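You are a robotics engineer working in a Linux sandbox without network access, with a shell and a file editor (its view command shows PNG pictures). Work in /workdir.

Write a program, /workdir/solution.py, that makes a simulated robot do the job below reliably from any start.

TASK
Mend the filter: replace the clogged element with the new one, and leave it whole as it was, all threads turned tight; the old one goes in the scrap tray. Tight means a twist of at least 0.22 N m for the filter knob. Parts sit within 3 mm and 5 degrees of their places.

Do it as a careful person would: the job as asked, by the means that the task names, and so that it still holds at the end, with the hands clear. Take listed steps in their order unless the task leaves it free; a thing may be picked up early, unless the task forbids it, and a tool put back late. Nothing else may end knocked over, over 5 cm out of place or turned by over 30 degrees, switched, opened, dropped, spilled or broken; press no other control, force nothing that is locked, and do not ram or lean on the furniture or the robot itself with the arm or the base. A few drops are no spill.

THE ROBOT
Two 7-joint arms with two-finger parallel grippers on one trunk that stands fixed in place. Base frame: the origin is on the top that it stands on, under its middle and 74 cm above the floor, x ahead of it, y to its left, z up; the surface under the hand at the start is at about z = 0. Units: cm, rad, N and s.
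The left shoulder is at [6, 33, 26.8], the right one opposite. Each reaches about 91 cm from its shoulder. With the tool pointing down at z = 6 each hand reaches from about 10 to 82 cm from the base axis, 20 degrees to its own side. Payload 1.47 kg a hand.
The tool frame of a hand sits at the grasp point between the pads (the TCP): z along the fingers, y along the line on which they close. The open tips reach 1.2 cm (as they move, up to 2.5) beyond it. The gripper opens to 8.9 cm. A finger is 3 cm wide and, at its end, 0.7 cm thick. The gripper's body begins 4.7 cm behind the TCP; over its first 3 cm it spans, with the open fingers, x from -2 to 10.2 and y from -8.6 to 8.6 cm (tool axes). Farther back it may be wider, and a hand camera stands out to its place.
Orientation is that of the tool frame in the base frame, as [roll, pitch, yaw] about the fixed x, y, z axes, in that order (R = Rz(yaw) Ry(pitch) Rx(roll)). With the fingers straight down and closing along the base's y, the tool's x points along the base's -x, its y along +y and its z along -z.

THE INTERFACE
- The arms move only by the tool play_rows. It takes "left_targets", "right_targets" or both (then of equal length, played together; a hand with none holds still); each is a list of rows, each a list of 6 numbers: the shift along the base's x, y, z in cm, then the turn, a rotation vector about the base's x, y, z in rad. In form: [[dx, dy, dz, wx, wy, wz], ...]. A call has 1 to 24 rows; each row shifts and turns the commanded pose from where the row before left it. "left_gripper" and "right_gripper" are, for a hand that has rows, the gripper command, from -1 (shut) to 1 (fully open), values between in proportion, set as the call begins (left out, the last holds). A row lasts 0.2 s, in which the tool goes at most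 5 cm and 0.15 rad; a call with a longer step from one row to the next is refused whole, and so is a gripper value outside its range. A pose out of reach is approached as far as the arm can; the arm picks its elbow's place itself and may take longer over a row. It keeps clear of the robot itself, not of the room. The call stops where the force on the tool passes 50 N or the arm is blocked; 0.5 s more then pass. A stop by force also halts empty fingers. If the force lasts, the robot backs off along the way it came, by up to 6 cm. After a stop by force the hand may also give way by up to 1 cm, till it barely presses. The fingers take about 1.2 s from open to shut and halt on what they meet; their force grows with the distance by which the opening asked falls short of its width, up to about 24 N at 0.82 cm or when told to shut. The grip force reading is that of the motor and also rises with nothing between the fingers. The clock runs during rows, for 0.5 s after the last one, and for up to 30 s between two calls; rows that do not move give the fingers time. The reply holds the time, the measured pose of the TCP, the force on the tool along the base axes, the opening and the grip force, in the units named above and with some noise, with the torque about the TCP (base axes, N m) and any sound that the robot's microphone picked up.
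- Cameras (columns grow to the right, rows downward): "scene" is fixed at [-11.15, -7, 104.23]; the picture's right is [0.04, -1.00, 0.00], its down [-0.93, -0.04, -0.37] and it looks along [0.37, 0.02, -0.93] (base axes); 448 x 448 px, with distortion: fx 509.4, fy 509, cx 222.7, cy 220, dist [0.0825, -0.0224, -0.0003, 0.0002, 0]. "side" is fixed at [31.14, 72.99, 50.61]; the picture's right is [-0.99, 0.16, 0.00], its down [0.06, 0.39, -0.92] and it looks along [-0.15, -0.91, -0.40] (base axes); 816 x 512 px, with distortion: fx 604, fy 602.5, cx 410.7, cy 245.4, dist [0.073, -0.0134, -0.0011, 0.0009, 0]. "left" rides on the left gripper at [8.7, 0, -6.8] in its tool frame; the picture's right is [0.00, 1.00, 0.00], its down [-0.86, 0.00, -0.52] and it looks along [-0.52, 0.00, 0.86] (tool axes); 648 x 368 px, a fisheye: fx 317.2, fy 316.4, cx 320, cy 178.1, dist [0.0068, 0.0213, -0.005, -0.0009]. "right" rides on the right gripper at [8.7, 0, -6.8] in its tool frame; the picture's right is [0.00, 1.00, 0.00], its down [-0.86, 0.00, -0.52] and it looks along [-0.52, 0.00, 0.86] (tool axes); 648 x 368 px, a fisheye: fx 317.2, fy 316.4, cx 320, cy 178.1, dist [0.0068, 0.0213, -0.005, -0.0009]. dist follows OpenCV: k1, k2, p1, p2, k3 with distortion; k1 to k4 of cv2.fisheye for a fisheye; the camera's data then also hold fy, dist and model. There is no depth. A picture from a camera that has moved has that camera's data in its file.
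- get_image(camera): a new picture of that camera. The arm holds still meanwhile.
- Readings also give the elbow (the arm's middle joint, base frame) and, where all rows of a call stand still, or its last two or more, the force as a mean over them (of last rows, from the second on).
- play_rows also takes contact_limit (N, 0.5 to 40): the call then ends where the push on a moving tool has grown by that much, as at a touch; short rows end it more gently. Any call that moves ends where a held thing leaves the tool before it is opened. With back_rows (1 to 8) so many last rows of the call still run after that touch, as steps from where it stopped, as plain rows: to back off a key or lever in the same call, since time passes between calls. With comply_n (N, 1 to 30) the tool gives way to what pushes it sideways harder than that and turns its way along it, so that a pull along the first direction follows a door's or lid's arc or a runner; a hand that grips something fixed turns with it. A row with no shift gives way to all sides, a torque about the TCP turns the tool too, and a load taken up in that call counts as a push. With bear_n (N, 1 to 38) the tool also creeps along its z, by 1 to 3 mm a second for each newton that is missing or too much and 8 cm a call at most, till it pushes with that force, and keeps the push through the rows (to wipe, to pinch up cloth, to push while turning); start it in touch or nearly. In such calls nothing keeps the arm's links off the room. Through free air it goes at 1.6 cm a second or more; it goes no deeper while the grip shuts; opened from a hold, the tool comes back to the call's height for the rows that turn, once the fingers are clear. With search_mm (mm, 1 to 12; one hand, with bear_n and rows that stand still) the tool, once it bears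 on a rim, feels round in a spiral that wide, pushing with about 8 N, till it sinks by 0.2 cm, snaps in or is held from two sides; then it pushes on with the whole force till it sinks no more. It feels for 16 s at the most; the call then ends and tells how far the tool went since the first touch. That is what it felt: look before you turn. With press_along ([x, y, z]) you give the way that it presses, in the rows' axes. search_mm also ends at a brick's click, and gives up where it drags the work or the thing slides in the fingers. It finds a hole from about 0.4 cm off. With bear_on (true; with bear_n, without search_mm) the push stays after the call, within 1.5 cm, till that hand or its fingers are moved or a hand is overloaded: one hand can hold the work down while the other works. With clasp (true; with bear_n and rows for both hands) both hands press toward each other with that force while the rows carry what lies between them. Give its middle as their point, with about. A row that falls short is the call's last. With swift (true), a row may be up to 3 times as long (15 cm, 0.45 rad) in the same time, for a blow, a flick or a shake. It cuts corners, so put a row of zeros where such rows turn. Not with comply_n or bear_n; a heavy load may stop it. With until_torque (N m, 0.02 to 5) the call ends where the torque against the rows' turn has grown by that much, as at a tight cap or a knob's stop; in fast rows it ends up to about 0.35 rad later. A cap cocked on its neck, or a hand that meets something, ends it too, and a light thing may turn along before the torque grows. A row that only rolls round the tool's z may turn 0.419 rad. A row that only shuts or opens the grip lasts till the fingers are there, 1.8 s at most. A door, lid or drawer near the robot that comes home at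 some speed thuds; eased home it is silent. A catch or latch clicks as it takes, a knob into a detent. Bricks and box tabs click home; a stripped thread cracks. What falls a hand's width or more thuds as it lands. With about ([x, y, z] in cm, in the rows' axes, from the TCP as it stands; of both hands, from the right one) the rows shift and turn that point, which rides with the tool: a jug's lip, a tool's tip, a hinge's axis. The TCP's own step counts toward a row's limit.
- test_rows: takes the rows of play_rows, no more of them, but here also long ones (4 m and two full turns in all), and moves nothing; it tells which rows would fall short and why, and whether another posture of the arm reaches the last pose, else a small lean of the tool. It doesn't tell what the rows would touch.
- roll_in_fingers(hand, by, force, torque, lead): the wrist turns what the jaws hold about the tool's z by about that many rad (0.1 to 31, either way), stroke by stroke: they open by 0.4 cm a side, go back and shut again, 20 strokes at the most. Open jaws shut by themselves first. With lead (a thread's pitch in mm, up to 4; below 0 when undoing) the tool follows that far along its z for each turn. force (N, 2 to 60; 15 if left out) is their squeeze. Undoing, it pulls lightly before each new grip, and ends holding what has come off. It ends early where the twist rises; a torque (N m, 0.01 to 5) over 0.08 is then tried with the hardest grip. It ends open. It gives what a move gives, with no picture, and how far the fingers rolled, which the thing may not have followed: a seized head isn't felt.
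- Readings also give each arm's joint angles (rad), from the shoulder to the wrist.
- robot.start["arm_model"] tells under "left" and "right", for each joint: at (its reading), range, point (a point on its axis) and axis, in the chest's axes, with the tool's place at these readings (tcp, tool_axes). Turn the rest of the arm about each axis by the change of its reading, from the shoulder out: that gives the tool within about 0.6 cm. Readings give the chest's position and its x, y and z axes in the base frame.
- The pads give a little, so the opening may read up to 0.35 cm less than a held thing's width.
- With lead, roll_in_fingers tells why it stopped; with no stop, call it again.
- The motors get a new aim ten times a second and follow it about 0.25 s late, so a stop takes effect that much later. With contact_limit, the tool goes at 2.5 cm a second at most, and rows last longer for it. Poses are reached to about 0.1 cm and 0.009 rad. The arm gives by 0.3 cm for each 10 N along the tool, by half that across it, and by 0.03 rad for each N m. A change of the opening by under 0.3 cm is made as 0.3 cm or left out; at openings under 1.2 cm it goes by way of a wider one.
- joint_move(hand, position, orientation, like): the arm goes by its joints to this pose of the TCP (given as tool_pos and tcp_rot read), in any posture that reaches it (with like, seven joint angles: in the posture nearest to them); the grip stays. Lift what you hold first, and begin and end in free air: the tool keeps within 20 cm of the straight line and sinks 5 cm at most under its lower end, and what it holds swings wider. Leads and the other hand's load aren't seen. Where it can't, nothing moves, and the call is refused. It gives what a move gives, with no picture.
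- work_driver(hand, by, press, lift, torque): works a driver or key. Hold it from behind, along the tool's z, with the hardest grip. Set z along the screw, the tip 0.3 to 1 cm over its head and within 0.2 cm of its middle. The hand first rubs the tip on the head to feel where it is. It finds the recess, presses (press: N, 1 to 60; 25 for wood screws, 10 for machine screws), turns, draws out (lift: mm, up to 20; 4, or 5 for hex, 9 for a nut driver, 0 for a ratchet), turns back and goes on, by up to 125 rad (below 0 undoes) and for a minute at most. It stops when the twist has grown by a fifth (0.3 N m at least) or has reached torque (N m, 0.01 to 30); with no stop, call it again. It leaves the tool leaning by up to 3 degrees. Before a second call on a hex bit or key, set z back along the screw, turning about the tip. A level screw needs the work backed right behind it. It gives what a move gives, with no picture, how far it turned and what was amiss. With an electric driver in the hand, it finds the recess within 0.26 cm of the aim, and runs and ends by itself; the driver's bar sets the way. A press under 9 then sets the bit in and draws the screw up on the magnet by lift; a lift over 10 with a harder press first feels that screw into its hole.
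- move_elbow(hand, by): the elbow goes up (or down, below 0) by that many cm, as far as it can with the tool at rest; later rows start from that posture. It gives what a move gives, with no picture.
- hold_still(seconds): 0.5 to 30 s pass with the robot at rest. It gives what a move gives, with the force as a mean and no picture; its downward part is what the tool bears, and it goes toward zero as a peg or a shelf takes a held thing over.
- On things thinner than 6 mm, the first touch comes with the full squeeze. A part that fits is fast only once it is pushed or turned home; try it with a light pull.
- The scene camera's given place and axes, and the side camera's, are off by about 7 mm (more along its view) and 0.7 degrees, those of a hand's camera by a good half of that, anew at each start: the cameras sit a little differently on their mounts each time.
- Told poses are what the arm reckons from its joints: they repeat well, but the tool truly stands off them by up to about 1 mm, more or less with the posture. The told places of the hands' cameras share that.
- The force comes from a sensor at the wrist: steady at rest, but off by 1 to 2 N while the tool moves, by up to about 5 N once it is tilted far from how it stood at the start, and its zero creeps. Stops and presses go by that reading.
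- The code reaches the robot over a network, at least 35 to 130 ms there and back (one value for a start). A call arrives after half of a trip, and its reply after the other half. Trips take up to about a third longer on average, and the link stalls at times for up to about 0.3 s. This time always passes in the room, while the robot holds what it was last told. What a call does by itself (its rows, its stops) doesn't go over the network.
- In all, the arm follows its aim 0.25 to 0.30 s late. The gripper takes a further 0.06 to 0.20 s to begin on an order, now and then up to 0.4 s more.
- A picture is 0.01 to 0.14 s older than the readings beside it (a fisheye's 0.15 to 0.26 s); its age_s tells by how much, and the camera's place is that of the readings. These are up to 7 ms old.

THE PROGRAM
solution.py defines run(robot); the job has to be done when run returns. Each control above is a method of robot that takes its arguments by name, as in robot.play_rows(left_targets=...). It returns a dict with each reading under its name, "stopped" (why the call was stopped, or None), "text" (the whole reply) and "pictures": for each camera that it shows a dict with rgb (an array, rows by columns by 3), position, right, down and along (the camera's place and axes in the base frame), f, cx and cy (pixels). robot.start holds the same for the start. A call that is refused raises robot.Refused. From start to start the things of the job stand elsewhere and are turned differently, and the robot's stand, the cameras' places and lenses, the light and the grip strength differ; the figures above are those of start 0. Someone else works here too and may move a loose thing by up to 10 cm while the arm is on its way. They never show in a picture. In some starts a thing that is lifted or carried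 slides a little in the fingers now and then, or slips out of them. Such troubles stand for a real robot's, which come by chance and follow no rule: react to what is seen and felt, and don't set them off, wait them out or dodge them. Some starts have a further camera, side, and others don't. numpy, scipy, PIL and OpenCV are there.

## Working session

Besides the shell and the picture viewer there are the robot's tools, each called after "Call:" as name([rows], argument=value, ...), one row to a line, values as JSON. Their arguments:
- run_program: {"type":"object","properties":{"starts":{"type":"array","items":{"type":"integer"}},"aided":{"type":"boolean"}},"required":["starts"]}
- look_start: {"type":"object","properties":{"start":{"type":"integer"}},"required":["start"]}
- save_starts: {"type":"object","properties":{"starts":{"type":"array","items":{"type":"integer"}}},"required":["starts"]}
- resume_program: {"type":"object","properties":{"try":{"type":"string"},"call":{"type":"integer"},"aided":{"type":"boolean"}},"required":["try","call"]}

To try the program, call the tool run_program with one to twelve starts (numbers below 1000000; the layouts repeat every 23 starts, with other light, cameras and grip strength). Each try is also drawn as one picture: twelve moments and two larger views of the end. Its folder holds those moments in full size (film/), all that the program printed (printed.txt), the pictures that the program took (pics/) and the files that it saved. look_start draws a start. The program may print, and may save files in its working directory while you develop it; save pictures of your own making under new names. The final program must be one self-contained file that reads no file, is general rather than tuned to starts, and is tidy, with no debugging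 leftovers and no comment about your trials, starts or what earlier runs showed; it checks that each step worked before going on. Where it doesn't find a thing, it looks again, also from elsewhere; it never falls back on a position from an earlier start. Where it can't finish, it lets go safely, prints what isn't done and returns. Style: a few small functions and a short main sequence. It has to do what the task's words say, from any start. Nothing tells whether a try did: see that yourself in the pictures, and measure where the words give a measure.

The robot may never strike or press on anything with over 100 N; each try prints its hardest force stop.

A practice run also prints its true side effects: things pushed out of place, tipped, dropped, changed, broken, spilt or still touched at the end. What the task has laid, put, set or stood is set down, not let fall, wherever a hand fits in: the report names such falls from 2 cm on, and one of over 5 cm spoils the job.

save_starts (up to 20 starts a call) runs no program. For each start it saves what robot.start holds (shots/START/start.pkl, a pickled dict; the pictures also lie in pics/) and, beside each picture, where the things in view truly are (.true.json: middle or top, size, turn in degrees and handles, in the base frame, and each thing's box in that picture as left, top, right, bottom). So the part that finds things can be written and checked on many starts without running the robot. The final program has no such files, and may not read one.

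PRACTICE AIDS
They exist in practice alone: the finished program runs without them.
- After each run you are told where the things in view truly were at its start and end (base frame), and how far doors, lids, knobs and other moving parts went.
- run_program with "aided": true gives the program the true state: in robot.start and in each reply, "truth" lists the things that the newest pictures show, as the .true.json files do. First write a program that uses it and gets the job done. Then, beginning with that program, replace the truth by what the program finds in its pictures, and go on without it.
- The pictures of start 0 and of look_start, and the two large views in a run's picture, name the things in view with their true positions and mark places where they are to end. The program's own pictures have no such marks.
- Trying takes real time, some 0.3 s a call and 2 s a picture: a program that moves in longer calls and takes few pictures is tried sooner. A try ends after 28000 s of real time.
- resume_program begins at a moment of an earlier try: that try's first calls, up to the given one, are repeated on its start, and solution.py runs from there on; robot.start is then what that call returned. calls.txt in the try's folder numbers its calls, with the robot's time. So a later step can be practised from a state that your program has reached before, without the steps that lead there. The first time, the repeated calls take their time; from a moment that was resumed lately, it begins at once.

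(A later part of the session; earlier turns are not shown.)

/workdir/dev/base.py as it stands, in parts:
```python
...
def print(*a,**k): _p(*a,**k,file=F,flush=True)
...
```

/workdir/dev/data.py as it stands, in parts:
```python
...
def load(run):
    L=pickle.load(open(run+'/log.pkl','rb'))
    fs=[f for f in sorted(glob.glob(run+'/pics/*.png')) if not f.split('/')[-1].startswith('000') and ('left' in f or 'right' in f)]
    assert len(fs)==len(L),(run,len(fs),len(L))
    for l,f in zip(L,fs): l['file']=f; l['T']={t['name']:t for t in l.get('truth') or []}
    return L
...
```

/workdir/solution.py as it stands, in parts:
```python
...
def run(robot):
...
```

Call:
run_program(starts=[1], aided=true)

```text
start 1: the program ran to its end; ended at 21 s after 339 calls; force stops 0; side effects: none; picture: runs/016_start1/film.png
truly, at the start (base frame, cm): new element middle [31.2, 32.9, 2.8], turned -50.0 degrees; hold-down plate middle [32.3, 5.0, 9.7], turned -90.0 degrees; filter hood middle [32.3, 5.0, 7.9], turned -90.0 degrees; filter knob middle [32.3, 5.0, 14.0], turned -90.0 degrees; clogged element middle [32.3, 5.0, 6.2], turned -90.0 degrees; tray top [35.8, -28.0, 0.4], turned -90.0 degrees; leaflet middle [55.3, 3.7, 13.3], turned -94.0 degrees; scrap tray middle [35.8, -28.0, 1.8], turned -90.0 degrees
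truly, at the end (base frame, cm): new element middle [31.2, 32.9, 2.8], turned -50.0 degrees; hold-down plate middle [32.3, 5.0, 9.7], turned -90.0 degrees; filter hood middle [32.3, 5.0, 7.9], turned -90.0 degrees; filter knob middle [32.3, 5.0, 14.0], turned -90.0 degrees; clogged element middle [32.3, 5.0, 6.2], turned -90.0 degrees; tray top [35.8, -28.0, 0.4], turned -90.0 degrees; tool box lid middle [65.2, 52.0, 16.7], turned to -0.0 degrees (shut 0.0, open 105.0); leaflet middle [55.3, 3.7, 13.3], turned -94.0 degrees; tool box middle [65.3, 52.0, 6.2], turned -87.0 degrees; scrap tray middle [35.8, -28.0, 1.8], turned -90.0 degrees
truly, parts that move: tool box lid turns from 0 (shut) to 105 (open) degrees: -0 at the start, -0 to -0 on the way, -0 at the end
 [35.99, 32.97, 22.04] [-3.138, 0.002, -0.002]
-1.25 24 #####...#####
-1.25 30 #####...#####
-1.25 36 ######.######
-1.25 42 #############
-1.25 48 ..#########..
-1.25 56 ..#########..
0.38 17 ...#######...
0.38 21 ..#########..
0.38 26 ############.
0.38 32 #############
0.38 40 #############
0.38 50 #############
0 14 .............
0 17 .............
0 21 #############
0 60 #############
0 66 #############
0 72 .............
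0.3 11.7 .....###.....
0.3 14 ....#####....
-0.3 11.7 .............
-0.3 14 .##.......##.
{'stopped': None, 'text': "left hand would fall short: row 15, 16, 17 (row 15: the arm would meet the robot's body; short by 3.9 cm and 0.0 rad; no clear posture reaches the last pose from here; it does with the tool turned by [-0.087, 0.244, 0.052] rad about the base axes)", 'left hand would fall short': "row 15, 16, 17 (row 15: the arm would meet the robot's body; short by 3.9 cm and 0.0 rad; no clear posture reaches the last pose from here; it does with the tool turned by [-0.087, 0.244, 0.052] rad about the base axes)", 'truth': [{'name': 'new element', 'centre': [31.2, 32.9, 2.8], 'size': [5.6, 5.6, 5.5], 'yaw': -50.0, 'tilt': 0, 'foot_top_z': [0.0, 5.5]}, {'name': 'hold-down plate', 'centre': [32.3, 5.0, 9.7], 'size': [5.4, 5.4, 1.6], 'yaw': -90.0, 'tilt': 0, 'foot_top_z': [8.9, 10.5]}, {'name': 'filter hood', 'centre': [32.3, 5.0, 7.9], 'size': [8.4, 8.4, 9.0], 'yaw': -90.0, 'tilt': 0, 'foot_top_z': [3.4, 12.5]}, {'name': 'filter knob', 'centre': [32.3, 5.0, 14.0], 'size': [4.4, 2.0, 3.0], 'yaw': -90.0, 'tilt': 0, 'foot_top_z': [12.5, 15.5]}, {'name': 'clogged element', 'centre': [32.3, 5.0, 6.2], 'size': [5.6, 5.6, 5.5], 'yaw': -90.0, 'tilt': 0, 'foot_top_z': [3.4, 8.9]}, {'name': 'tray', 'top': [35.8, -28.0, 0.4], 'size': [15.4, 12.4], 'yaw': -90.0}, {'name': 'tool box lid', 'centre': [65.2, 52.0, 16.7], 'handles': [[54.6, 51.4, 13.1]], 'moves': 'turns', 'axis': [-0.05, 1.0, 0.0], 'pivot': [75.9, 52.6, 12.5], 'now': -0.0, 'shut_open': [0.0, 105.0]}, {'name': 'leaflet', 'centre': [55.3, 3.7, 13.3], 'size': [42.0, 19.3, 26.5], 'yaw': -94.0, 'tilt': 0, 'foot_top_z': [0.0, 26.5]}, {'name': 'tool box', 'centre': [65.3, 52.0, 6.2], 'size': [40.0, 20.8, 12.3], 'yaw': -87.0, 'tilt':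 0, 'foot_top_z': [0.0, 12.3]}, {'name': 'scrap tray', 'centre': [35.8, -28.0, 1.8], 'size': [17.0, 14.0, 3.5], 'yaw': -90.0, 'tilt': 0, 'foot_top_z': [0.0, 3.5]}], 'pictures': {}}
s4 0.3 .....###.....
s4 -0.3 .............
s4 0.5 .....###.....
s4 -0.5 .............
```

```bash
cd /workdir && cat dev/base.py
```

```text
import math, json
from collections import namedtuple
import numpy as np
from scipy.spatial.transform import Rotation
np.set_printoptions(suppress=True,precision=2)
Part = namedtuple("Part", "name radius height width grasp seat")
KNOB = Part("filter knob", 2.2, 3.0, 1.3, 3.8, 12.5)
HOOD = Part("filter hood", 4.2, 9.05, 3.6, 10.25, 3.4)
PLATE = Part("hold-down plate", 2.7, 1.6, 2.2, 2.9, 8.9)
OLD = Part("clogged element", 2.8, 5.5, 5.5, 5.4, 3.4)
NEW = OLD._replace(name="new element")
STILL=[0.0]*6
class Trouble(Exception): pass
def wrap(a, mid=0.0, period=2*math.pi): return mid+(a-mid+period/2)%period-period/2
def upright(yaw, lean=0.0): return Rotation.from_euler("xyz",[math.pi,lean,math.pi+yaw])
class Hand:
    def __init__(s,robot,side,state):
        s.robot,s.side,s.state=robot,side,state; s.sign=1 if side=='left' else -1
        s.shoulder=np.array(robot.start['arm_model'][side]['point'][0][:2])
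    def read(s,k): return np.array(s.state[f'{s.side}_{k}'])
    @property
    def pos(s): return s.read('tool_pos')
    def mid(s,p):
        d=p[:2]-s.shoulder; return math.atan2(d[1],d[0])+s.sign*math.pi
    @property
    def yaw(s): return wrap(s.read('tcp_rot')[2]-math.pi, s.mid(s.pos)+s.sign*s.read('joint angles')[6])
    def play(s,rows,opening=None,**k):
        if opening is not None: k[f'{s.side}_gripper']=float(np.clip(opening/4.45-1,-1,1))
        r=s.robot.play_rows(**{f'{s.side}_targets':np.array(rows,float).tolist()},**k); s.state.update(r)
        extra=[l for l in r['text'].split('\n') if not l.startswith(('t:','left_','right_','chest','taken','head')) and 'joints allow' not in l and 'as was asked' not in l]
        if extra: print('   >>',r['t'],extra)
        return r['stopped']
    def polar(s,p,yaw):
        d=p[:2]-s.shoulder; return np.array([np.hypot(*d),math.atan2(d[1],d[0]),p[2],yaw])
    def move(s,p,yaw=None,**k):
        p=np.array(p,float); m=s.mid(p); yaw=float(np.clip(s.yaw,m-2.6,m+2.6)) if yaw is None else wrap(yaw,m)
        a,b=s.polar(s.pos,s.yaw),s.polar(p,yaw); d=b-a
        n=max(1,math.ceil(np.linalg.norm(d[:3]*[1,max(a[0],b[0]),1])/3),math.ceil(abs(d[3])/0.14))
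        r,az,z,y=np.linspace(a,b,n+1).T
        rows=np.diff(np.c_[r*np.cos(az),r*np.sin(az),z,0*z,0*z,y],axis=0)
        rows[0,3:5]=(upright(s.yaw)*Rotation.from_euler('xyz',s.read('tcp_rot')).inv()).as_rotvec()[:2]
        for i in range(0,n,24):
            st=s.play(rows[i:i+24],**k)
            if st: return st
    def goto(s,p,yaw,height,**k):
        h=max(height,p[2])
        if s.pos[2]<h-0.3: s.move([*s.pos[:2],h])
        s.move([p[0],p[1],h],yaw,**k)
        if h>p[2]: s.move(p,yaw)
    def roll(s,by,dz=0,**k):
        n=math.ceil(abs(by)/0.3); return s.play([[0,0,dz/n,0,0,by/n]]*n,**k)
    def grip(s,o): s.play([STILL],o)
    def touch(s,z,limit=2.5):
        d=z-s.pos[2]; n=min(24,math.ceil(abs(d)/0.15)); return s.play([[0,0,d/n,0,0,0]]*n,contact_limit=limit)
    def look(s,tag):
        r=s.robot.get_image(camera=s.side); s.state.update(r); pic=r['pictures'][s.side]
        for t in r['truth']: TRUTH[t['name']]=t
        LOG.append(dict(tag=tag,side=s.side,pic={k:v for k,v in pic.items()},truth=r['truth'],pos=s.pos,rot=s.read('tcp_rot'),opening=float(s.read('opening'))))
        return pic
    def holds(s,part): return abs(s.read('opening')-part.width)<0.4
    def stow(s): s.goto([30,42*s.sign,34],s.sign*math.pi/2,26)
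TRUTH={}; LOG=[]
def where(part): return np.array(TRUTH[part.name]['centre'])
def inhand(h,part,tag):
    h.look(f'held {part.name} {tag}'); t=TRUTH[part.name]
    d=Rotation.from_euler('z',-h.yaw).apply(where(part)-h.pos)+[0,0,part.grasp-part.height/2]
    print(h.state['t'],tag,part.name,'in hand',d,'tilt',t['tilt'],'op',h.read('opening'),'gf',h.read('gripper_force'))
    if not h.holds(part): 
        print('at',h.pos); h.grip(8.9); h.move([*h.pos[:2],28]); h.look('lost'); h.robot.get_image(camera='scene'); print('LOST',TRUTH[part.name]); raise Trouble('lost')
def stuck(h):
    z=h.pos[2]; h.play([[0,0,0.15,0,0,0]]*2+[STILL]); up=h.pos[2]-z; h.play([[0,0,-0.3,0,0,0]]); return up<0.15
def regrip(h,axis,z,yaw):
    h.grip(5.9); h.roll(yaw-h.yaw); h.move([*axis,z],yaw); h.grip(0)
def unscrew(h,axis):
    mid=h.mid(axis); z=KNOB.seat+KNOB.grasp
    h.goto([*axis,z],wrap(math.pi/2,mid,math.pi),22,opening=5.9); h.grip(0); h.look('gripped knob')
    for k in range(5):
        h.play([[0,0,0,0,0,0.03],STILL,STILL]); print('loosen',h.read('torque')[2],end=' ')
    for k in range(20):
        by=mid+math.pi/2-h.yaw; dz=by/2/math.pi*0.125; h.roll(by,dz); z+=dz
        if not stuck(h): print('off after',k,z); return
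        regrip(h,axis,z,mid-math.pi/2)
    raise Trouble('knob stays')
def park(h,part,spot,floor=0,yaw=None):
    try: park1(h,part,spot,floor,yaw)
    except Trouble:
        if TRUTH[part.name]['tilt']>10 or TRUTH[part.name]['foot_top_z'][0]>1: raise
def park1(h,part,spot,floor=0,yaw=None):
    inhand(h,part,'gripped')
    top=14.6+part.grasp; h.move([*h.pos[:2],top]); inhand(h,part,'lifted')
    h.move([*spot,top],yaw); h.move([*spot,floor+part.grasp+1.2]); inhand(h,part,'carried')
    h.touch(floor+part.grasp-0.6); print('   set at',h.pos[2]-part.grasp-floor); h.grip(part.width+3.4)
    h.move([*spot,floor+part.height+6]); h.look(f'near {part.name}')
def fetch(h,part,axis):
    old=where(part)
    def yaw_for(p):
        if part is KNOB: return wrap(math.radians(TRUTH[part.name]['yaw']),0.7,math.pi)
        return 1.0 if np.linalg.norm(p[:2]-axis)<16 and p[0]<axis[0] else math.pi/2 if p[0]<36 or p[1]>axis[1]+12 else 0.0
    h.goto([*old[:2],26],yaw_for(old),26,opening=8.9); h.look(f'far {part.name}')
    for k in range(4):
        p=where(part)
        if np.linalg.norm(p-old)>0.3: print('MOVED',part.name,old,p,TRUTH[part.name]['yaw'],'stage',k)
        old=p
        h.goto([*p[:2],part.height+6],yaw_for(p),h.pos[2]); h.look(f'near {part.name}')
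        if np.linalg.norm(where(part)-old)<0.3: break
    h.move([*p[:2],part.grasp],opening=part.width+3.4,contact_limit=8); h.look(f'pre {part.name}')
    if np.linalg.norm(where(part)-old)>0.3:
        print('MOVED late',part.name,old,where(part)); return fetch(h,part,axis)
    h.grip(0); inhand(h,part,'gripped')
def fit(h,part,axis,first):
    top=14.6+part.grasp; h.move([*h.pos[:2],top]); inhand(h,part,'lifted'); h.move([*axis,top]); 
    h.move([*axis,first+0.7],contact_limit=3); inhand(h,part,'carried')
    h.touch(part.seat+part.grasp-0.3); e=h.pos[2]-part.seat-part.grasp; print('   touch',e)
    if e>0.25: h.play([STILL]*2,bear_n=5,search_mm=6); print('   searched',h.pos[2]-part.seat-part.grasp)
    h.grip(part.width+3.4); h.move([*axis,part.seat+part.height+6]); h.look(f'seated {part.name}'); t=TRUTH[part.name]; print('   seated',where(part)-[*axis,part.seat+part.height/2],t['tilt'])
def screw(h,axis):
    mid=h.mid(axis); y0=wrap(math.pi/2+math.radians(155),mid+0.97,math.pi)
    h.move([*h.pos[:2],18.4]); inhand(h,KNOB,'lifted'); h.move([*axis,18.4],y0); inhand(h,KNOB,'carried'); h.touch(16.4,2); z=h.pos[2]; print('   knob touch',z)
    for k in range(16):
        by=mid-2.0-h.yaw; dz=by/2/math.pi*0.125; st=h.roll(by,dz,until_torque=0.12); z+=dz
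        if st: break
        if k==0 and not stuck(h): raise Trouble('no thread')
        regrip(h,axis,z,mid-2.0+math.pi)
    for k in range(20):
        h.play([[0,0,0,0,0,-0.04],STILL,STILL]); T=[h.read('torque')[2]]
        for _ in range(2): h.play([STILL]); T.append(h.read('torque')[2])
        print('   tight',round(math.degrees(h.yaw),1),np.array(T))
        if np.mean(T)>0.34: break
    h.grip(5.9); h.move([*axis,22]); h.look('seated knob'); print(TRUTH[KNOB.name])
def job(robot):
    st=dict(robot.start); L,R=Hand(robot,'left',st),Hand(robot,'right',st)
    for h in (L,R): h.stow()
    R.goto([32,-20,34],-math.pi,34); R.look('survey'); R.stow()
    L.goto([36,30,34],math.pi/2,34); L.look('survey')
    L.goto([32,14,34],math.pi,34); L.look('survey')
    axis=where(KNOB)[:2]
    def calib(h):
        for yaw,z in ((h.mid(axis)+math.pi/2,26),(h.mid(axis)+math.pi/2,19),(h.mid(axis)-math.pi/2,19),(h.mid(axis)-math.pi/2,26)):
            h.goto([*axis,z],yaw,z); h.look('calib')
    calib(L)
    new=where(NEW)[:2]; taken=[new]; spots={}
    for part in (HOOD,PLATE,KNOB):
        c=[np.array([x,y]) for x in np.arange(16,axis[0]+9,1.) for y in np.arange(axis[1]+15,62,1.)]
        c=[p for p in c if np.linalg.norm(p-L.shoulder)>21 and all(np.linalg.norm(p-q)>11 for q in taken) and (part is not PLATE or np.linalg.norm(p-spots[HOOD])>14.5)]
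        spots[part]=min(c,key=lambda p:np.linalg.norm(p-axis)); taken.append(spots[part])
    print('spots',[v for v in spots.values()],'new',new)
    unscrew(L,axis); park(L,KNOB,spots[KNOB],yaw=math.pi/2)
    for part in (HOOD,PLATE):
        L.goto([*axis,part.seat+part.height+6],math.pi/2,22); L.look(f'seated {part.name}')
        L.move([*axis,part.seat+part.grasp],opening=part.width+3.4); L.grip(0); park(L,part,spots[part])
    L.goto([36,30,34],math.pi/2,34); L.look('survey')
    L.goto([36,30,34],math.pi,34); L.look('survey')
    L.stow(); calib(R)
    R.goto([*axis,15.5],-math.pi/2,22,opening=8.9); R.look(f'seated {OLD.name}'); R.move([*axis,OLD.seat+OLD.grasp]); R.grip(0)
    tray=np.array(TRUTH['scrap tray']['centre'][:2]); park(R,OLD,tray,0.4); print('tray',tray,TRUTH['scrap tray']['centre']); R.stow()
    for part,first in ((NEW,9.6),(PLATE,16.1),(HOOD,16.35)):
        for k in range(3):
            try: fetch(L,part,axis); fit(L,part,axis,first); break
            except Trouble:
                if TRUTH[part.name]['tilt']>10: raise
    for k in range(3):
        try: fetch(L,KNOB,axis); screw(L,axis); break
        except Trouble as e:
            print('KNOB trouble',e)
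            if str(e)!='lost' or TRUTH[KNOB.name]['tilt']>10: raise
    L.stow()
_p=print
F=None
def print(*a,**k): _p(*a,**k,file=F,flush=True)
def run(robot):
    import pickle
    global F
    F=open('log.txt','w')
    try: job(robot)
    except Trouble as e: print('TROUBLE',e)
    finally: pickle.dump([{**l,'pic':{k:v for k,v in l['pic'].items() if k!='rgb'}} for l in LOG],open('log.pkl','wb'))
```

```bash
cd /workdir && cat dev/vis.py && cat dev/data.py dev/geo.py && ls dev runs | head -150
```

```text
import math
from collections import namedtuple
import cv2
import numpy as np
from scipy import ndimage
from scipy.optimize import least_squares
from scipy.spatial.transform import Rotation

def ring(radius, z):
    angle = np.linspace(0, 2 * math.pi, 36, endpoint=False)
    return np.c_[radius * np.cos(angle), radius * np.sin(angle), np.full(36, z)]

def cylinder(radius, foot, top):
    return np.r_[ring(radius, foot), ring(radius, top)]

def block(width, length, foot, top, fillet):
    corners = [[x * (width / 2 - fillet), y * (length / 2 - fillet), z]
               for x in (-1, 1) for y in (-1, 1) for z in (foot + fillet, top - fillet)]
    ball = np.concatenate([ring(fillet * math.cos(a), fillet * math.sin(a))[::3] for a in np.linspace(-1.5, 1.5, 7)])
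    return (np.array(corners)[:, None] + ball).reshape(-1, 3)

Part = namedtuple("Part", "name colour solids rims tilts height width grasp seat")
KNOB = Part("filter knob", "dark", [block(1.3, 4.4, 1.2, 3.0, 0.3), cylinder(1.0, 0, 1.3)], [], [0, 1.78], 3.0, 1.3, 3.8, 12.5)
HOOD = Part("filter hood", "grey", [cylinder(4.2, 0, 7.05), cylinder(1.8, 7, 9.05)], [(4.2, 7.05), (1.8, 9.05), (0.48, 9.05)], [0, 1.57], 9.05, 3.6, 10.25, 3.4)
PLATE = Part("hold-down plate", "grey", [cylinder(2.7, 0.2, 0.3), cylinder(1.1, 0, 1.6)], [(1.1, 1.6), (0.48, 1.6)], [0], 1.6, 2.2, 2.9, 8.9)
NEW = Part("new element", "blue", [cylinder(2.8, 0, 5.5)], [(1.17, 5.5)], [0, 1.57], 5.5, 5.5, 5.4, 3.4)
OLD = NEW._replace(name="clogged element", colour="sooty")

CELL = 0.5
GRID = np.moveaxis(np.mgrid[0:75:CELL, -70:70:CELL], 0, -1)

def placed(points, pose):
    return Rotation.from_euler("yz", [pose[4], pose[3]]).apply(points) + pose[:3]

class View:
    def __init__(self, picture, error=np.zeros(6), bare=None):
        self.picture, self.error = picture, error
        self.rgb = cv2.GaussianBlur(picture["rgb"].astype(np.float32), (0, 0), 1.0)
        log = np.log(self.rgb + 5)
        self.lin = cv2.GaussianBlur(picture["rgb"].astype(np.float32)**2, (0, 0), 1.0)/ (2*np.median(self.rgb))
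        light, hue = log.mean(2), -np.diff(log, axis=2)
        if bare is None:
            near = self.plan(np.ones_like(light), 0) > 0
            near &= np.linalg.norm(GRID - picture["position"][:2], axis=2) < 25
            bare = [np.median(self.plan(hue[..., k], 0)[near]) for k in (0, 1)]
        self.bare = bare
        red, yellow = np.moveaxis(hue - bare, 2, 0)
        table = (abs(red) < 0.035) & (abs(yellow) < 0.06)
        light -= np.median(light[table])
        grey = (abs(red + 0.08) < 0.06) & (abs(yellow + 0.17) < 0.08)
        dark = (light < -0.5) & (abs(red + 0.05) < 0.13) & (yellow < -0.04) & (yellow > -0.4)
        self.masks = dict(table=table, dark=dark, grey=grey & ~dark, blue=(red < -0.25) & (yellow < -0.42), red=red > 0.25,
                          green=(red < -0.15) & (yellow > -0.15), sooty=dark | (abs(red + 0.15) < 0.08) & (abs(yellow + 0.29) < 0.06))
        feature = np.dstack([light, 2 * red, 2 * yellow]).astype(np.float32)
        dv, du = np.gradient(cv2.GaussianBlur(feature, (0, 0), 1.0), axis=(0, 1))
        slope = du + 1j * dv
        self.edges = (slope ** 2).sum(2) / ((abs(slope) ** 2).sum(2) + 0.012 ** 2)

    def project(self, points, error=None):
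        p, error = self.picture, self.error if error is None else error
        axes = np.array([p["right"], p["down"], p["along"]])
        ray = ((points - p["position"]) @ axes.T - error[:3]) @ Rotation.from_rotvec(error[3:]).as_matrix()
        off = np.hypot(ray[..., 0], ray[..., 1]) + 1e-9
        angle = np.minimum(np.arctan2(off, ray[..., 2]), 1.5)
        scale = angle * np.polyval([*p["dist"][::-1], 1], angle ** 2) / off
        return ray[..., :2] * scale[..., None] * [p["f"], p["fy"]] + [p["cx"], p["cy"]]

    def plan(self, image, z):
        pixels = self.project(np.dstack([GRID, np.full(GRID.shape[:2], z)]))
        return cv2.remap(image.astype(np.float32), pixels.astype(np.float32), None, cv2.INTER_LINEAR)

    def outline(self, part, pose):
        pixels = [self.project(placed(solid, pose)).astype(np.float32) for solid in part.solids]
        hulls = [cv2.convexHull(p, returnPoints=False)[:, 0] for p in pixels]
        loops = [(solid[hull], [p[h] for p, h in zip(pixels, hulls) if h is not hull]) for solid, hull in zip(part.solids, hulls)]
        base, tip = placed(np.array([[0, 0, part.height], [0, 0, part.height + 1]]), pose)
        if (tip - base) @ (self.picture["position"] - base) > 0:
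            loops += [(ring(*rim), []) for rim in part.rims]
        points, normals = [], []
        for loop, covers in loops:
            loop = np.r_[loop, loop[:1]]
            length = np.r_[0, np.cumsum(np.linalg.norm(np.diff(self.project(placed(loop, pose)), axis=0), axis=1))]
            steps = np.linspace(0, length[-1], int(np.clip(length[-1] / 3, 16, 50)), endpoint=False)
            dots = np.column_stack([np.interp(steps, length, c) for c in loop.T])
            uv = self.project(placed(dots, pose))
            along = (np.roll(uv, -1, 0) - np.roll(uv, 1, 0)) @ [1, 1j]
            shown = [all(cv2.pointPolygonTest(c, tuple(p), False) < 0 for c in covers) for p in uv]
            points.append(dots[shown]); normals.append((1j * along / abs(along))[shown])
        return np.concatenate(points), np.concatenate(normals)

    def edge_at(self, pixels):
        u, v = np.moveaxis(np.rint(pixels).astype(int), -1, 0)
        rows, columns = self.edges.shape
        return self.edges[v.clip(0, rows - 1), u.clip(0, columns - 1)] * ((u >= 0) & (v >= 0) & (u < columns) & (v < rows))

    def slide(self, part, pose, reach):
        points, normals = self.outline(part, pose)
        world = placed(points, pose); middle = world.mean(0)
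        step = np.linalg.norm(middle - self.picture["position"]) / 140
        n = int(reach / step)
        shifts = np.mgrid[-n:n + 1, -n:n + 1, 0:1].reshape(3, -1).T * step
        moved = self.project(middle + shifts) - self.project(middle)
        scores = (self.edge_at(self.project(world) + moved[:, None]) @ normals.conj() ** 2).real / len(points)
        return scores.max(), pose + [*shifts[scores.argmax()], 0, 0]

    def snap(self, part, pose, reach):
        points, normals = self.outline(part, pose)
        normals = np.c_[normals.real, normals.imag]
        steps = np.arange(-reach - 1, reach + 1.1, 0.25)
        lines = self.project(placed(points, pose))[:, None] + steps[:, None] * normals[:, None]
        profile = cv2.remap(self.lin, lines.astype(np.float32), None, cv2.INTER_LINEAR, borderMode=cv2.BORDER_REPLICATE)
        change = profile[:, 8:] - profile[:, :-8]
        contrast = np.linalg.norm(np.dstack([change.mean(2), 2 * np.diff(change, axis=2)]), axis=2)
        best = contrast.argmax(1)
        good = (best > 0) & (best < contrast.shape[1] - 1)
        weight = np.minimum(contrast.max(1) / 15, 1) * good
        return points, lines[np.arange(len(best)), best + 4], normals * weight[:, None]

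    def misfit(self, snapped, pose, error=None):
        points, pixels, normals = snapped
        return ((self.project(placed(points, pose), error) - pixels) * normals).sum(1)

    def refine(self, part, pose):
        free = np.eye(5)[[0, 1, 3] if part is KNOB or pose[4] else [0, 1]]
        for reach in (5, 3, 2):
            snapped = self.snap(part, pose, reach)
            fit = least_squares(lambda d: self.misfit(snapped, pose + d @ free), np.zeros(len(free)), loss="cauchy", f_scale=0.7)
            pose = pose + fit.x @ free
        return self.slide(part, pose, 0)
PARTS={p.name:p for p in (KNOB,HOOD,PLATE,NEW,OLD)}

def calibrate(views, part, pose):
    """Camera error and the part's pose, from several views."""
    error, free = views[0].error, np.eye(5)[[0, 1, 3]]
    for reach in (2.0, 0.4):
        found = [view.refine(part, view.slide(part, pose, reach)[1]) for view in views]
        snapped = [view.snap(part, p, 2) for view, (_, p) in zip(views, found)]
        def residuals(v):
            misfits = [view.misfit(s, pose + v[:3] @ free, v[3:]) for view, s in zip(views, snapped)]
            return np.concatenate(misfits + [v[2:] / [1, 0.1, 0.1, 0.2, 0.0015, 0.0015, 0.0015]])
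        v = least_squares(residuals, np.r_[0, 0, 0, error], loss="soft_l1", x_scale=[1, 1, .3, 1, 1, 1, .05, .05, .05]).x
        pose, error = pose + v[:3] @ free, v[3:]
        for view in views:
            view.error = error
    return min(view.slide(part, pose, 0)[0] for view in views), pose, error
import pickle,glob,numpy as np
from PIL import Image
def load(run):
    L=pickle.load(open(run+'/log.pkl','rb'))
    fs=[f for f in sorted(glob.glob(run+'/pics/*.png')) if not f.split('/')[-1].startswith('000') and ('left' in f or 'right' in f)]
    assert len(fs)==len(L),(run,len(fs),len(L))
    for l,f in zip(L,fs): l['file']=f; l['T']={t['name']:t for t in l.get('truth') or []}
    return L
def pic(l): return {**l['pic'],'rgb':np.array(Image.open(l['file']).convert('RGB'))}
RUNS=[r for r in sorted(glob.glob('runs/01[345]_*')) if r not in('runs/014_start6',)]
import sys; sys.path.insert(0,'dev')
from data import *; from vis import *
import pickle
np.set_printoptions(suppress=True,precision=2,linewidth=200)
def truepose(l,part):
    t=l['T'].get(part.name)
    if not t or t.get('tilt',0)>0: return None
    z=t['foot_top_z'][0]; z=0 if z<0.15 else 0.4 if z<0.6 else part.seat if abs(z-part.seat)<0.15 else None
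    if z is None: return None
    return np.array([*t['centre'][:2],z,math.radians(t['yaw'])+math.pi/2,0])
def cases(L):
    for l in L:
        w=l['tag'].split(' ',1)
        if w[0] in('near','far','pre','seated') and w[1] in PARTS: part=PARTS[w[1]]
        elif l['tag']=='calib': part=KNOB if l['side']=='left' else OLD
        else: continue
        p=truepose(l,part)
        if p is not None and np.hypot(*(p[:2]-l['pos'][:2]))<0.6: yield l,part,p
if __name__=='__main__':
  CAL={}
  for r in RUNS:
    L=load(r)
    for side in ('left','right'):
        C=[c for c in cases(L) if c[0]['side']==side and not c[0]['tag'].startswith('pre')]
        if len(C)<4: continue
        bare=View(pic([l for l in L if l['side']==side and l['tag']=='survey'][0 if side=='right' else 1 if '013' not in r else 0])).bare
        V=[View(pic(l),bare=bare) for l,_,_ in C]; err=np.zeros(6)
        for it in range(3):
            S=[]
            for v,(l,part,p) in zip(V,C):
                v.error=err; s,q=v.slide(part,p,1.5 if it==0 else 0.4); s,q=v.refine(part,q); S.append(v.snap(part,q,2))
            f=least_squares(lambda e:np.concatenate([v.misfit(s,c[2],e) for v,s,c in zip(V,S,C)]+[e/[.4,.4,.8,.007,.007,.007]*3]),err,loss='soft_l1',x_scale=[1,1,1,.05,.05,.05])
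            err=f.x
        CAL[r,side]=(err,bare); print(r,side,len(C),err[:3],np.degrees(err[3:]),'rms',np.sqrt(np.mean(f.fun**2)).round(2),flush=True)
  pickle.dump(CAL,open('dev/cal.pkl','wb'))
dev:
anom.py
base.py
cal.pkl
col.py
col2.py
data.py
ev1.py
ev2.py
geo.py
geo2.py
lib0.py
masks.py
mont.py
over.py
own.pkl
vis.py
vis_a.py

runs:
003_start0
004_start0
005_start0
006_start0
007_start0
008_start0
009_start0
010_start0
011_start0
012_start4
013_start1
014_start3
014_start5
014_start6
014_start7
014_start8
014_start9
015_start11
015_start12
015_start14
015_start15
015_start16
015_start17
015_start19
015_start20
015_start21
015_start22
015_start3
015_start6
016_start1
```

```bash
cd /workdir && cat dev/ev1.py dev/ev2.py dev/over.py dev/mont.py dev/anom.py && ls shots/0 shots/0/pics && cat shots/0/pics/*scene.true.json && nproc && free -g
```

```text
import sys; sys.path.insert(0,'dev')
from data import *; from vis import *; from geo import cases
np.set_printoptions(suppress=True,precision=2,linewidth=200)
CAL=pickle.load(open('dev/cal.pkl','rb')); E={}; OWN={}
rng=np.random.default_rng(0)
for r in RUNS:
    L=load(r)
    for side in ('left','right'):
        if (r,side) not in CAL: continue
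        bare=CAL[r,side][1]; C=[c for c in cases(L) if c[0]['side']==side]
        K=[c for c in C if c[0]['tag']=='calib']; part,p=K[0][1:]
        s,pose,err=calibrate([View(pic(l),bare=bare) for l,_,_ in K],part,p+[*rng.normal(0,.4,2),0,rng.normal(0,.08),0])
        OWN[r,side]=(err,bare); print(r,side,round(s,2),(pose-p)[[0,1,3]],err[:3],np.degrees(err[3:]))
        for l,part,q in C:
            if l['tag']=='calib': continue
            v=View(pic(l),err,bare); s,f=v.refine(part,v.slide(part,q+[*rng.normal(0,.4,2),0,0,0],2)[1])
            d=f[:2]-q[:2]-(pose-p)[:2]; y=l['rot'][2]; d=np.array([[math.cos(y),math.sin(y)],[-math.sin(y),math.cos(y)]])@d
            E.setdefault(l['tag'],[]).append([*d,math.degrees(f[3]-q[3]),s])
            if np.abs(d).max()>0.25 and not l['tag'].startswith('far'): print('   BAD',l['file'],l['tag'],d,s)
for k,v in sorted(E.items()):
    v=np.array(v); print(f'{k:26}',len(v),'mean',v.mean(0)[:3],'sd',v.std(0)[:3],'max',np.abs(v).max(0)[:3],'score',np.percentile(v[:,3],[0,10,50,100]))
pickle.dump(OWN,open('dev/own.pkl','wb'))
import sys; sys.path.insert(0,'dev')
from data import *; from vis import *
np.set_printoptions(suppress=True,precision=2,linewidth=200)
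OWN=pickle.load(open('dev/own.pkl','rb')); E={}
def refine(v,part,pose,idx):
    free=np.eye(5)[idx]
    for reach in (5,4,3,2):
        s=v.snap(part,pose,reach); pose=pose+least_squares(lambda d:v.misfit(s,pose+d@free),np.zeros(len(idx)),loss='cauchy',f_scale=.7).x@free
    return v.slide(part,pose,0)
for r in RUNS:
    for l in load(r):
        w=l['tag'].split(' ',1)
        if w[0] not in('near','far','pre','seated') or w[1] not in PARTS or (r,l['side']) not in OWN: continue
        part=PARTS[w[1]]; t=l['T'].get(part.name)
        if not t or np.hypot(*(np.array(t['centre'][:2])-l['pos'][:2]))>0.6: continue
        z=t['centre'][2]-part.height/2; z0=part.seat if z>2 else 0
        p=np.array([*t['centre'][:2],z0,math.radians(t['yaw'])+math.pi/2,0])
        v=View(pic(l),*OWN[r,l['side']]); q=v.slide(part,p,1.5)[1]; s0,q0=refine(v,part,q,[0,1,3] if part is KNOB else [0,1]); s,q=refine(v,part,q0,[0,1,2,3] if part is KNOB else [0,1,2])
        if t['tilt']>1: print('   ',r,l['tag'],'true z',round(z,2),'tilt',t['tilt'],'flat',round(s0,2),q0[:2]-p[:2],'free',round(s,2),q[:3]-[*p[:2],0]); continue
        E.setdefault(l['tag'],[]).append([q[2]-z,s])
for k,v in sorted(E.items()):
    v=np.array(v); print(f'{k:26}',len(v),'dz',np.percentile(v[:,0],[0,10,50,90,100]),'score',v[:,1].min().round(2))
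import sys; sys.path.insert(0,'dev')
from data import *; from vis import *; from geo import cases
def overlay(v,part,pose,size=400,text=''):
    pts,n=v.outline(part,pose); uv=v.project(placed(pts,pose)); c=(uv.min(0)+uv.max(0))/2; h=(uv.max(0)-uv.min(0)).max()/2*1.25; s=size/2/h
    M=np.array([[s,0,size/2-s*c[0]],[0,s,size/2-s*c[1]]]); im=cv2.warpAffine(v.picture['rgb'],M,(size,size),flags=cv2.INTER_CUBIC)
    im=np.clip(im*(150/np.median(im)),0,255).astype(np.uint8)
    for p in (uv-c)*s+size/2: cv2.circle(im,tuple(np.rint(p).astype(int)),1,(255,0,0),-1)
    cv2.putText(im,text,(3,12),0,0.4,(255,255,0))
    return im
def sheet(ims,cols,out):
    ims=ims+[ims[0]*0]*(-len(ims)%cols); Image.fromarray(np.vstack([np.hstack(ims[i:i+cols]) for i in range(0,len(ims),cols)])).save(out)
if __name__=='__main__':
    CAL=pickle.load(open('dev/cal.pkl','rb')); ims=[]
    r='runs/015_start11'
    for l,part,p in cases(load(r)):
        if l['tag'].startswith('far'): continue
        v=View(pic(l),*CAL[r,l['side']]); s,q=v.refine(part,p); ims.append(overlay(v,part,q,390,f"{l['tag']} {s:.2f} {np.round(q-p,2)[[0,1,3]]}"))
    print(len(ims)); sheet(ims[1:2]+ims[3:8]+ims[12:],5,'v/a.png')
import sys
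from PIL import Image, ImageDraw
# usage: mont.py out cols scale files...  (file may be path@l,t,r,b)
out,cols,sc=sys.argv[1],int(sys.argv[2]),float(sys.argv[3])
ims=[]
for f in sys.argv[4:]:
    p,_,c=f.partition('@'); im=Image.open(p).convert('RGB')
    if c: im=im.crop(tuple(map(int,c.split(','))))
    im=im.resize((int(im.width*sc),int(im.height*sc)),Image.LANCZOS)
    ImageDraw.Draw(im).text((2,2),'/'.join(p.split('/')[-3::2]),fill=(255,255,0)); ims.append(im)
w=max(i.width for i in ims);h=max(i.height for i in ims)
W=Image.new('RGB',(w*cols,h*((len(ims)+cols-1)//cols)))
for k,i in enumerate(ims): W.paste(i,(w*(k%cols),h*(k//cols)))
W.save(out)
import sys,re,glob,numpy as np
for f in sorted(sum([glob.glob(a+'/log.txt') for a in sys.argv[1:]],[])):
    print('==',f)
    for l in open(f):
        m=re.search(r'in hand \[(.*)\] tilt (\d+)',l)
        if m:
            d=np.array(m.group(1).split(),float)
            if np.abs(d).max()>0.22 or int(m.group(2))>1: print(l.rstrip())
        elif re.search(r'MOVED|LOST|TROUBLE|trouble|searched|^at ',l) or ('>>' in l and 'torque grew' not in l): print(l.rstrip()[:220])
shots/0:
pics
start.pkl

shots/0/pics:
000_left.json
000_left.png
000_left.true.json
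000_right.json
000_right.png
000_right.true.json
000_scene.json
000_scene.png
000_scene.true.json
000_side.json
000_side.png
000_side.true.json
{"time_s": 0.0, "things": [{"name": "new element", "centre": [18.7, 21.7, 2.8], "size": [5.6, 5.6, 5.5], "yaw": -18.0, "tilt": 0, "foot_top_z": [0.0, 5.5], "box": [78, 237, 112, 270]}, {"name": "hold-down plate", "centre": [22.3, 0.0, 9.7], "size": [5.4, 5.4, 1.6], "yaw": -90.0, "tilt": 0, "foot_top_z": [8.9, 10.5], "box": [187, 225, 215, 246]}, {"name": "filter hood", "centre": [22.3, 0.0, 7.9], "size": [8.4, 8.4, 9.0], "yaw": -90.0, "tilt": 0, "foot_top_z": [3.4, 12.5], "box": [179, 210, 222, 260]}, {"name": "filter knob", "centre": [22.3, 0.0, 14.0], "size": [4.4, 2.0, 3.0], "yaw": -90.0, "tilt": 0, "foot_top_z": [12.5, 15.5], "box": [187, 218, 211, 231]}, {"name": "clogged element", "centre": [22.3, 0.0, 6.2], "size": [5.6, 5.6, 5.5], "yaw": -90.0, "tilt": 0, "foot_top_z": [3.4, 8.9], "box": [186, 226, 215, 255]}, {"name": "tray", "top": [25.8, -33.0, 0.4], "size": [15.4, 12.4], "yaw": -90.0}, {"name": "leaflet", "centre": [50.8, -4.7, 13.3], "size": [42.0, 19.3, 26.5], "yaw": -87.0, "tilt": 0, "foot_top_z": [0.0, 26.5], "box": [125, 31, 336, 168]}, {"name": "scrap tray", "centre": [25.8, -33.0, 1.8], "size": [17.0, 14.0, 3.5], "yaw": -90.0, "tilt": 0, "foot_top_z": [0.0, 3.5], "box": [319, 201, 405, 270]}, {"name": "tool box lid", "centre": [55.2, 47.0, 16.7], "handles": [[44.6, 46.5, 13.1]], "moves": "turns", "axis": [-0.05, 1.0, 0.0], "pivot": [65.9, 47.6, 12.5], "now": -0.0, "shut_open": [0.0, 105.0], "box": [-10, 15, 85, 119]}]}2
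               total        used        free      shared  buff/cache   available
Mem:               3           0           3           0           0           3
Swap:              0           0           0
```

View /workdir/start0/pics/000_scene.png

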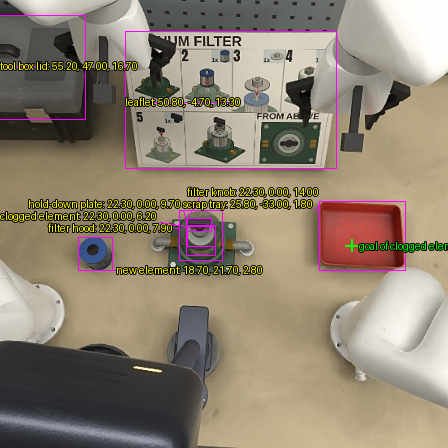

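View /workdir/start0/pics/000_side.png

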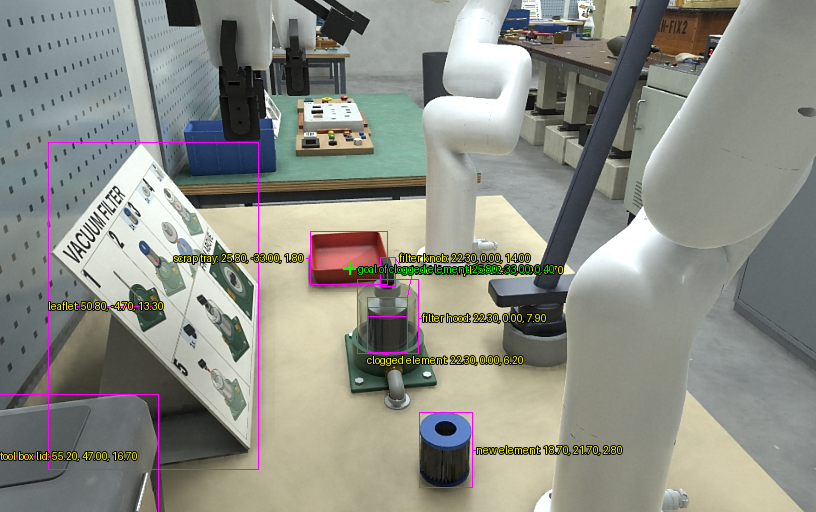

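```bash
cd /workdir && python - <<'E'
import sys; sys.path.insert(0,'dev')
from data import *
L=load('runs/015_start6')
for l in L: print(l['file'].split('/')[-1],l['tag'],l['pos'].round(1),round(l['rot'][2],2),l['opening'])
import subprocess
fs=[l['file'] for l in L if l['tag']=='survey']+[L[-1]['file']]
subprocess.run(['python','dev/mont.py','v/a.png','2','1']+fs)
E
cat dev/masks.py
```

```text
005_right.png survey [ 32.  -20.1  34. ] -0.0 8.88
009_left.png survey [36.  29.9 34. ] -1.57 8.88
011_left.png survey [32.  14.1 34. ] 0.0 8.88
014_left.png calib [27.3 10.  26. ] 0.74 8.88
016_left.png calib [27.2 10.  19. ] 0.75 8.88
019_left.png calib [27.3 10.  19. ] -2.4 8.88
022_left.png calib [27.4 10.  26. ] -2.4 8.88
027_left.png gripped knob [27.3 10.  16.3] -1.57 1.27
126_left.png held filter knob gripped [27.3 10.  17. ] 0.75 1.27
128_left.png held filter knob lifted [27.3 10.  18.4] 0.75 1.27
131_left.png held filter knob carried [35.1 48.2  5.4] -1.57 0.0
135_left.png lost [35.  48.  27.6] -1.58 8.83
import sys; sys.path.insert(0,'dev')
from data import *; from vis import *; from over import sheet
OWN=pickle.load(open('dev/own.pkl','rb'))
COL=dict(table=(200,180,120),grey=(255,255,255),blue=(0,0,255),red=(255,0,0),green=(0,200,0),sooty=(0,200,200),dark=(255,0,255))
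ims=[]
for r in ('runs/015_start11','runs/015_start16','runs/014_start8','runs/015_start14'):
    S=[l for l in load(r) if l['tag']=='survey']
    for l in (S[0],S[3],S[2]):
        v=View(pic(l),*OWN[r,l['side']]); im=np.zeros((368,648,3),np.uint8)
        for k,c in COL.items(): im[v.masks[k]]=c
        ims.append(im)
sheet(ims,3,'v/a.png')
```

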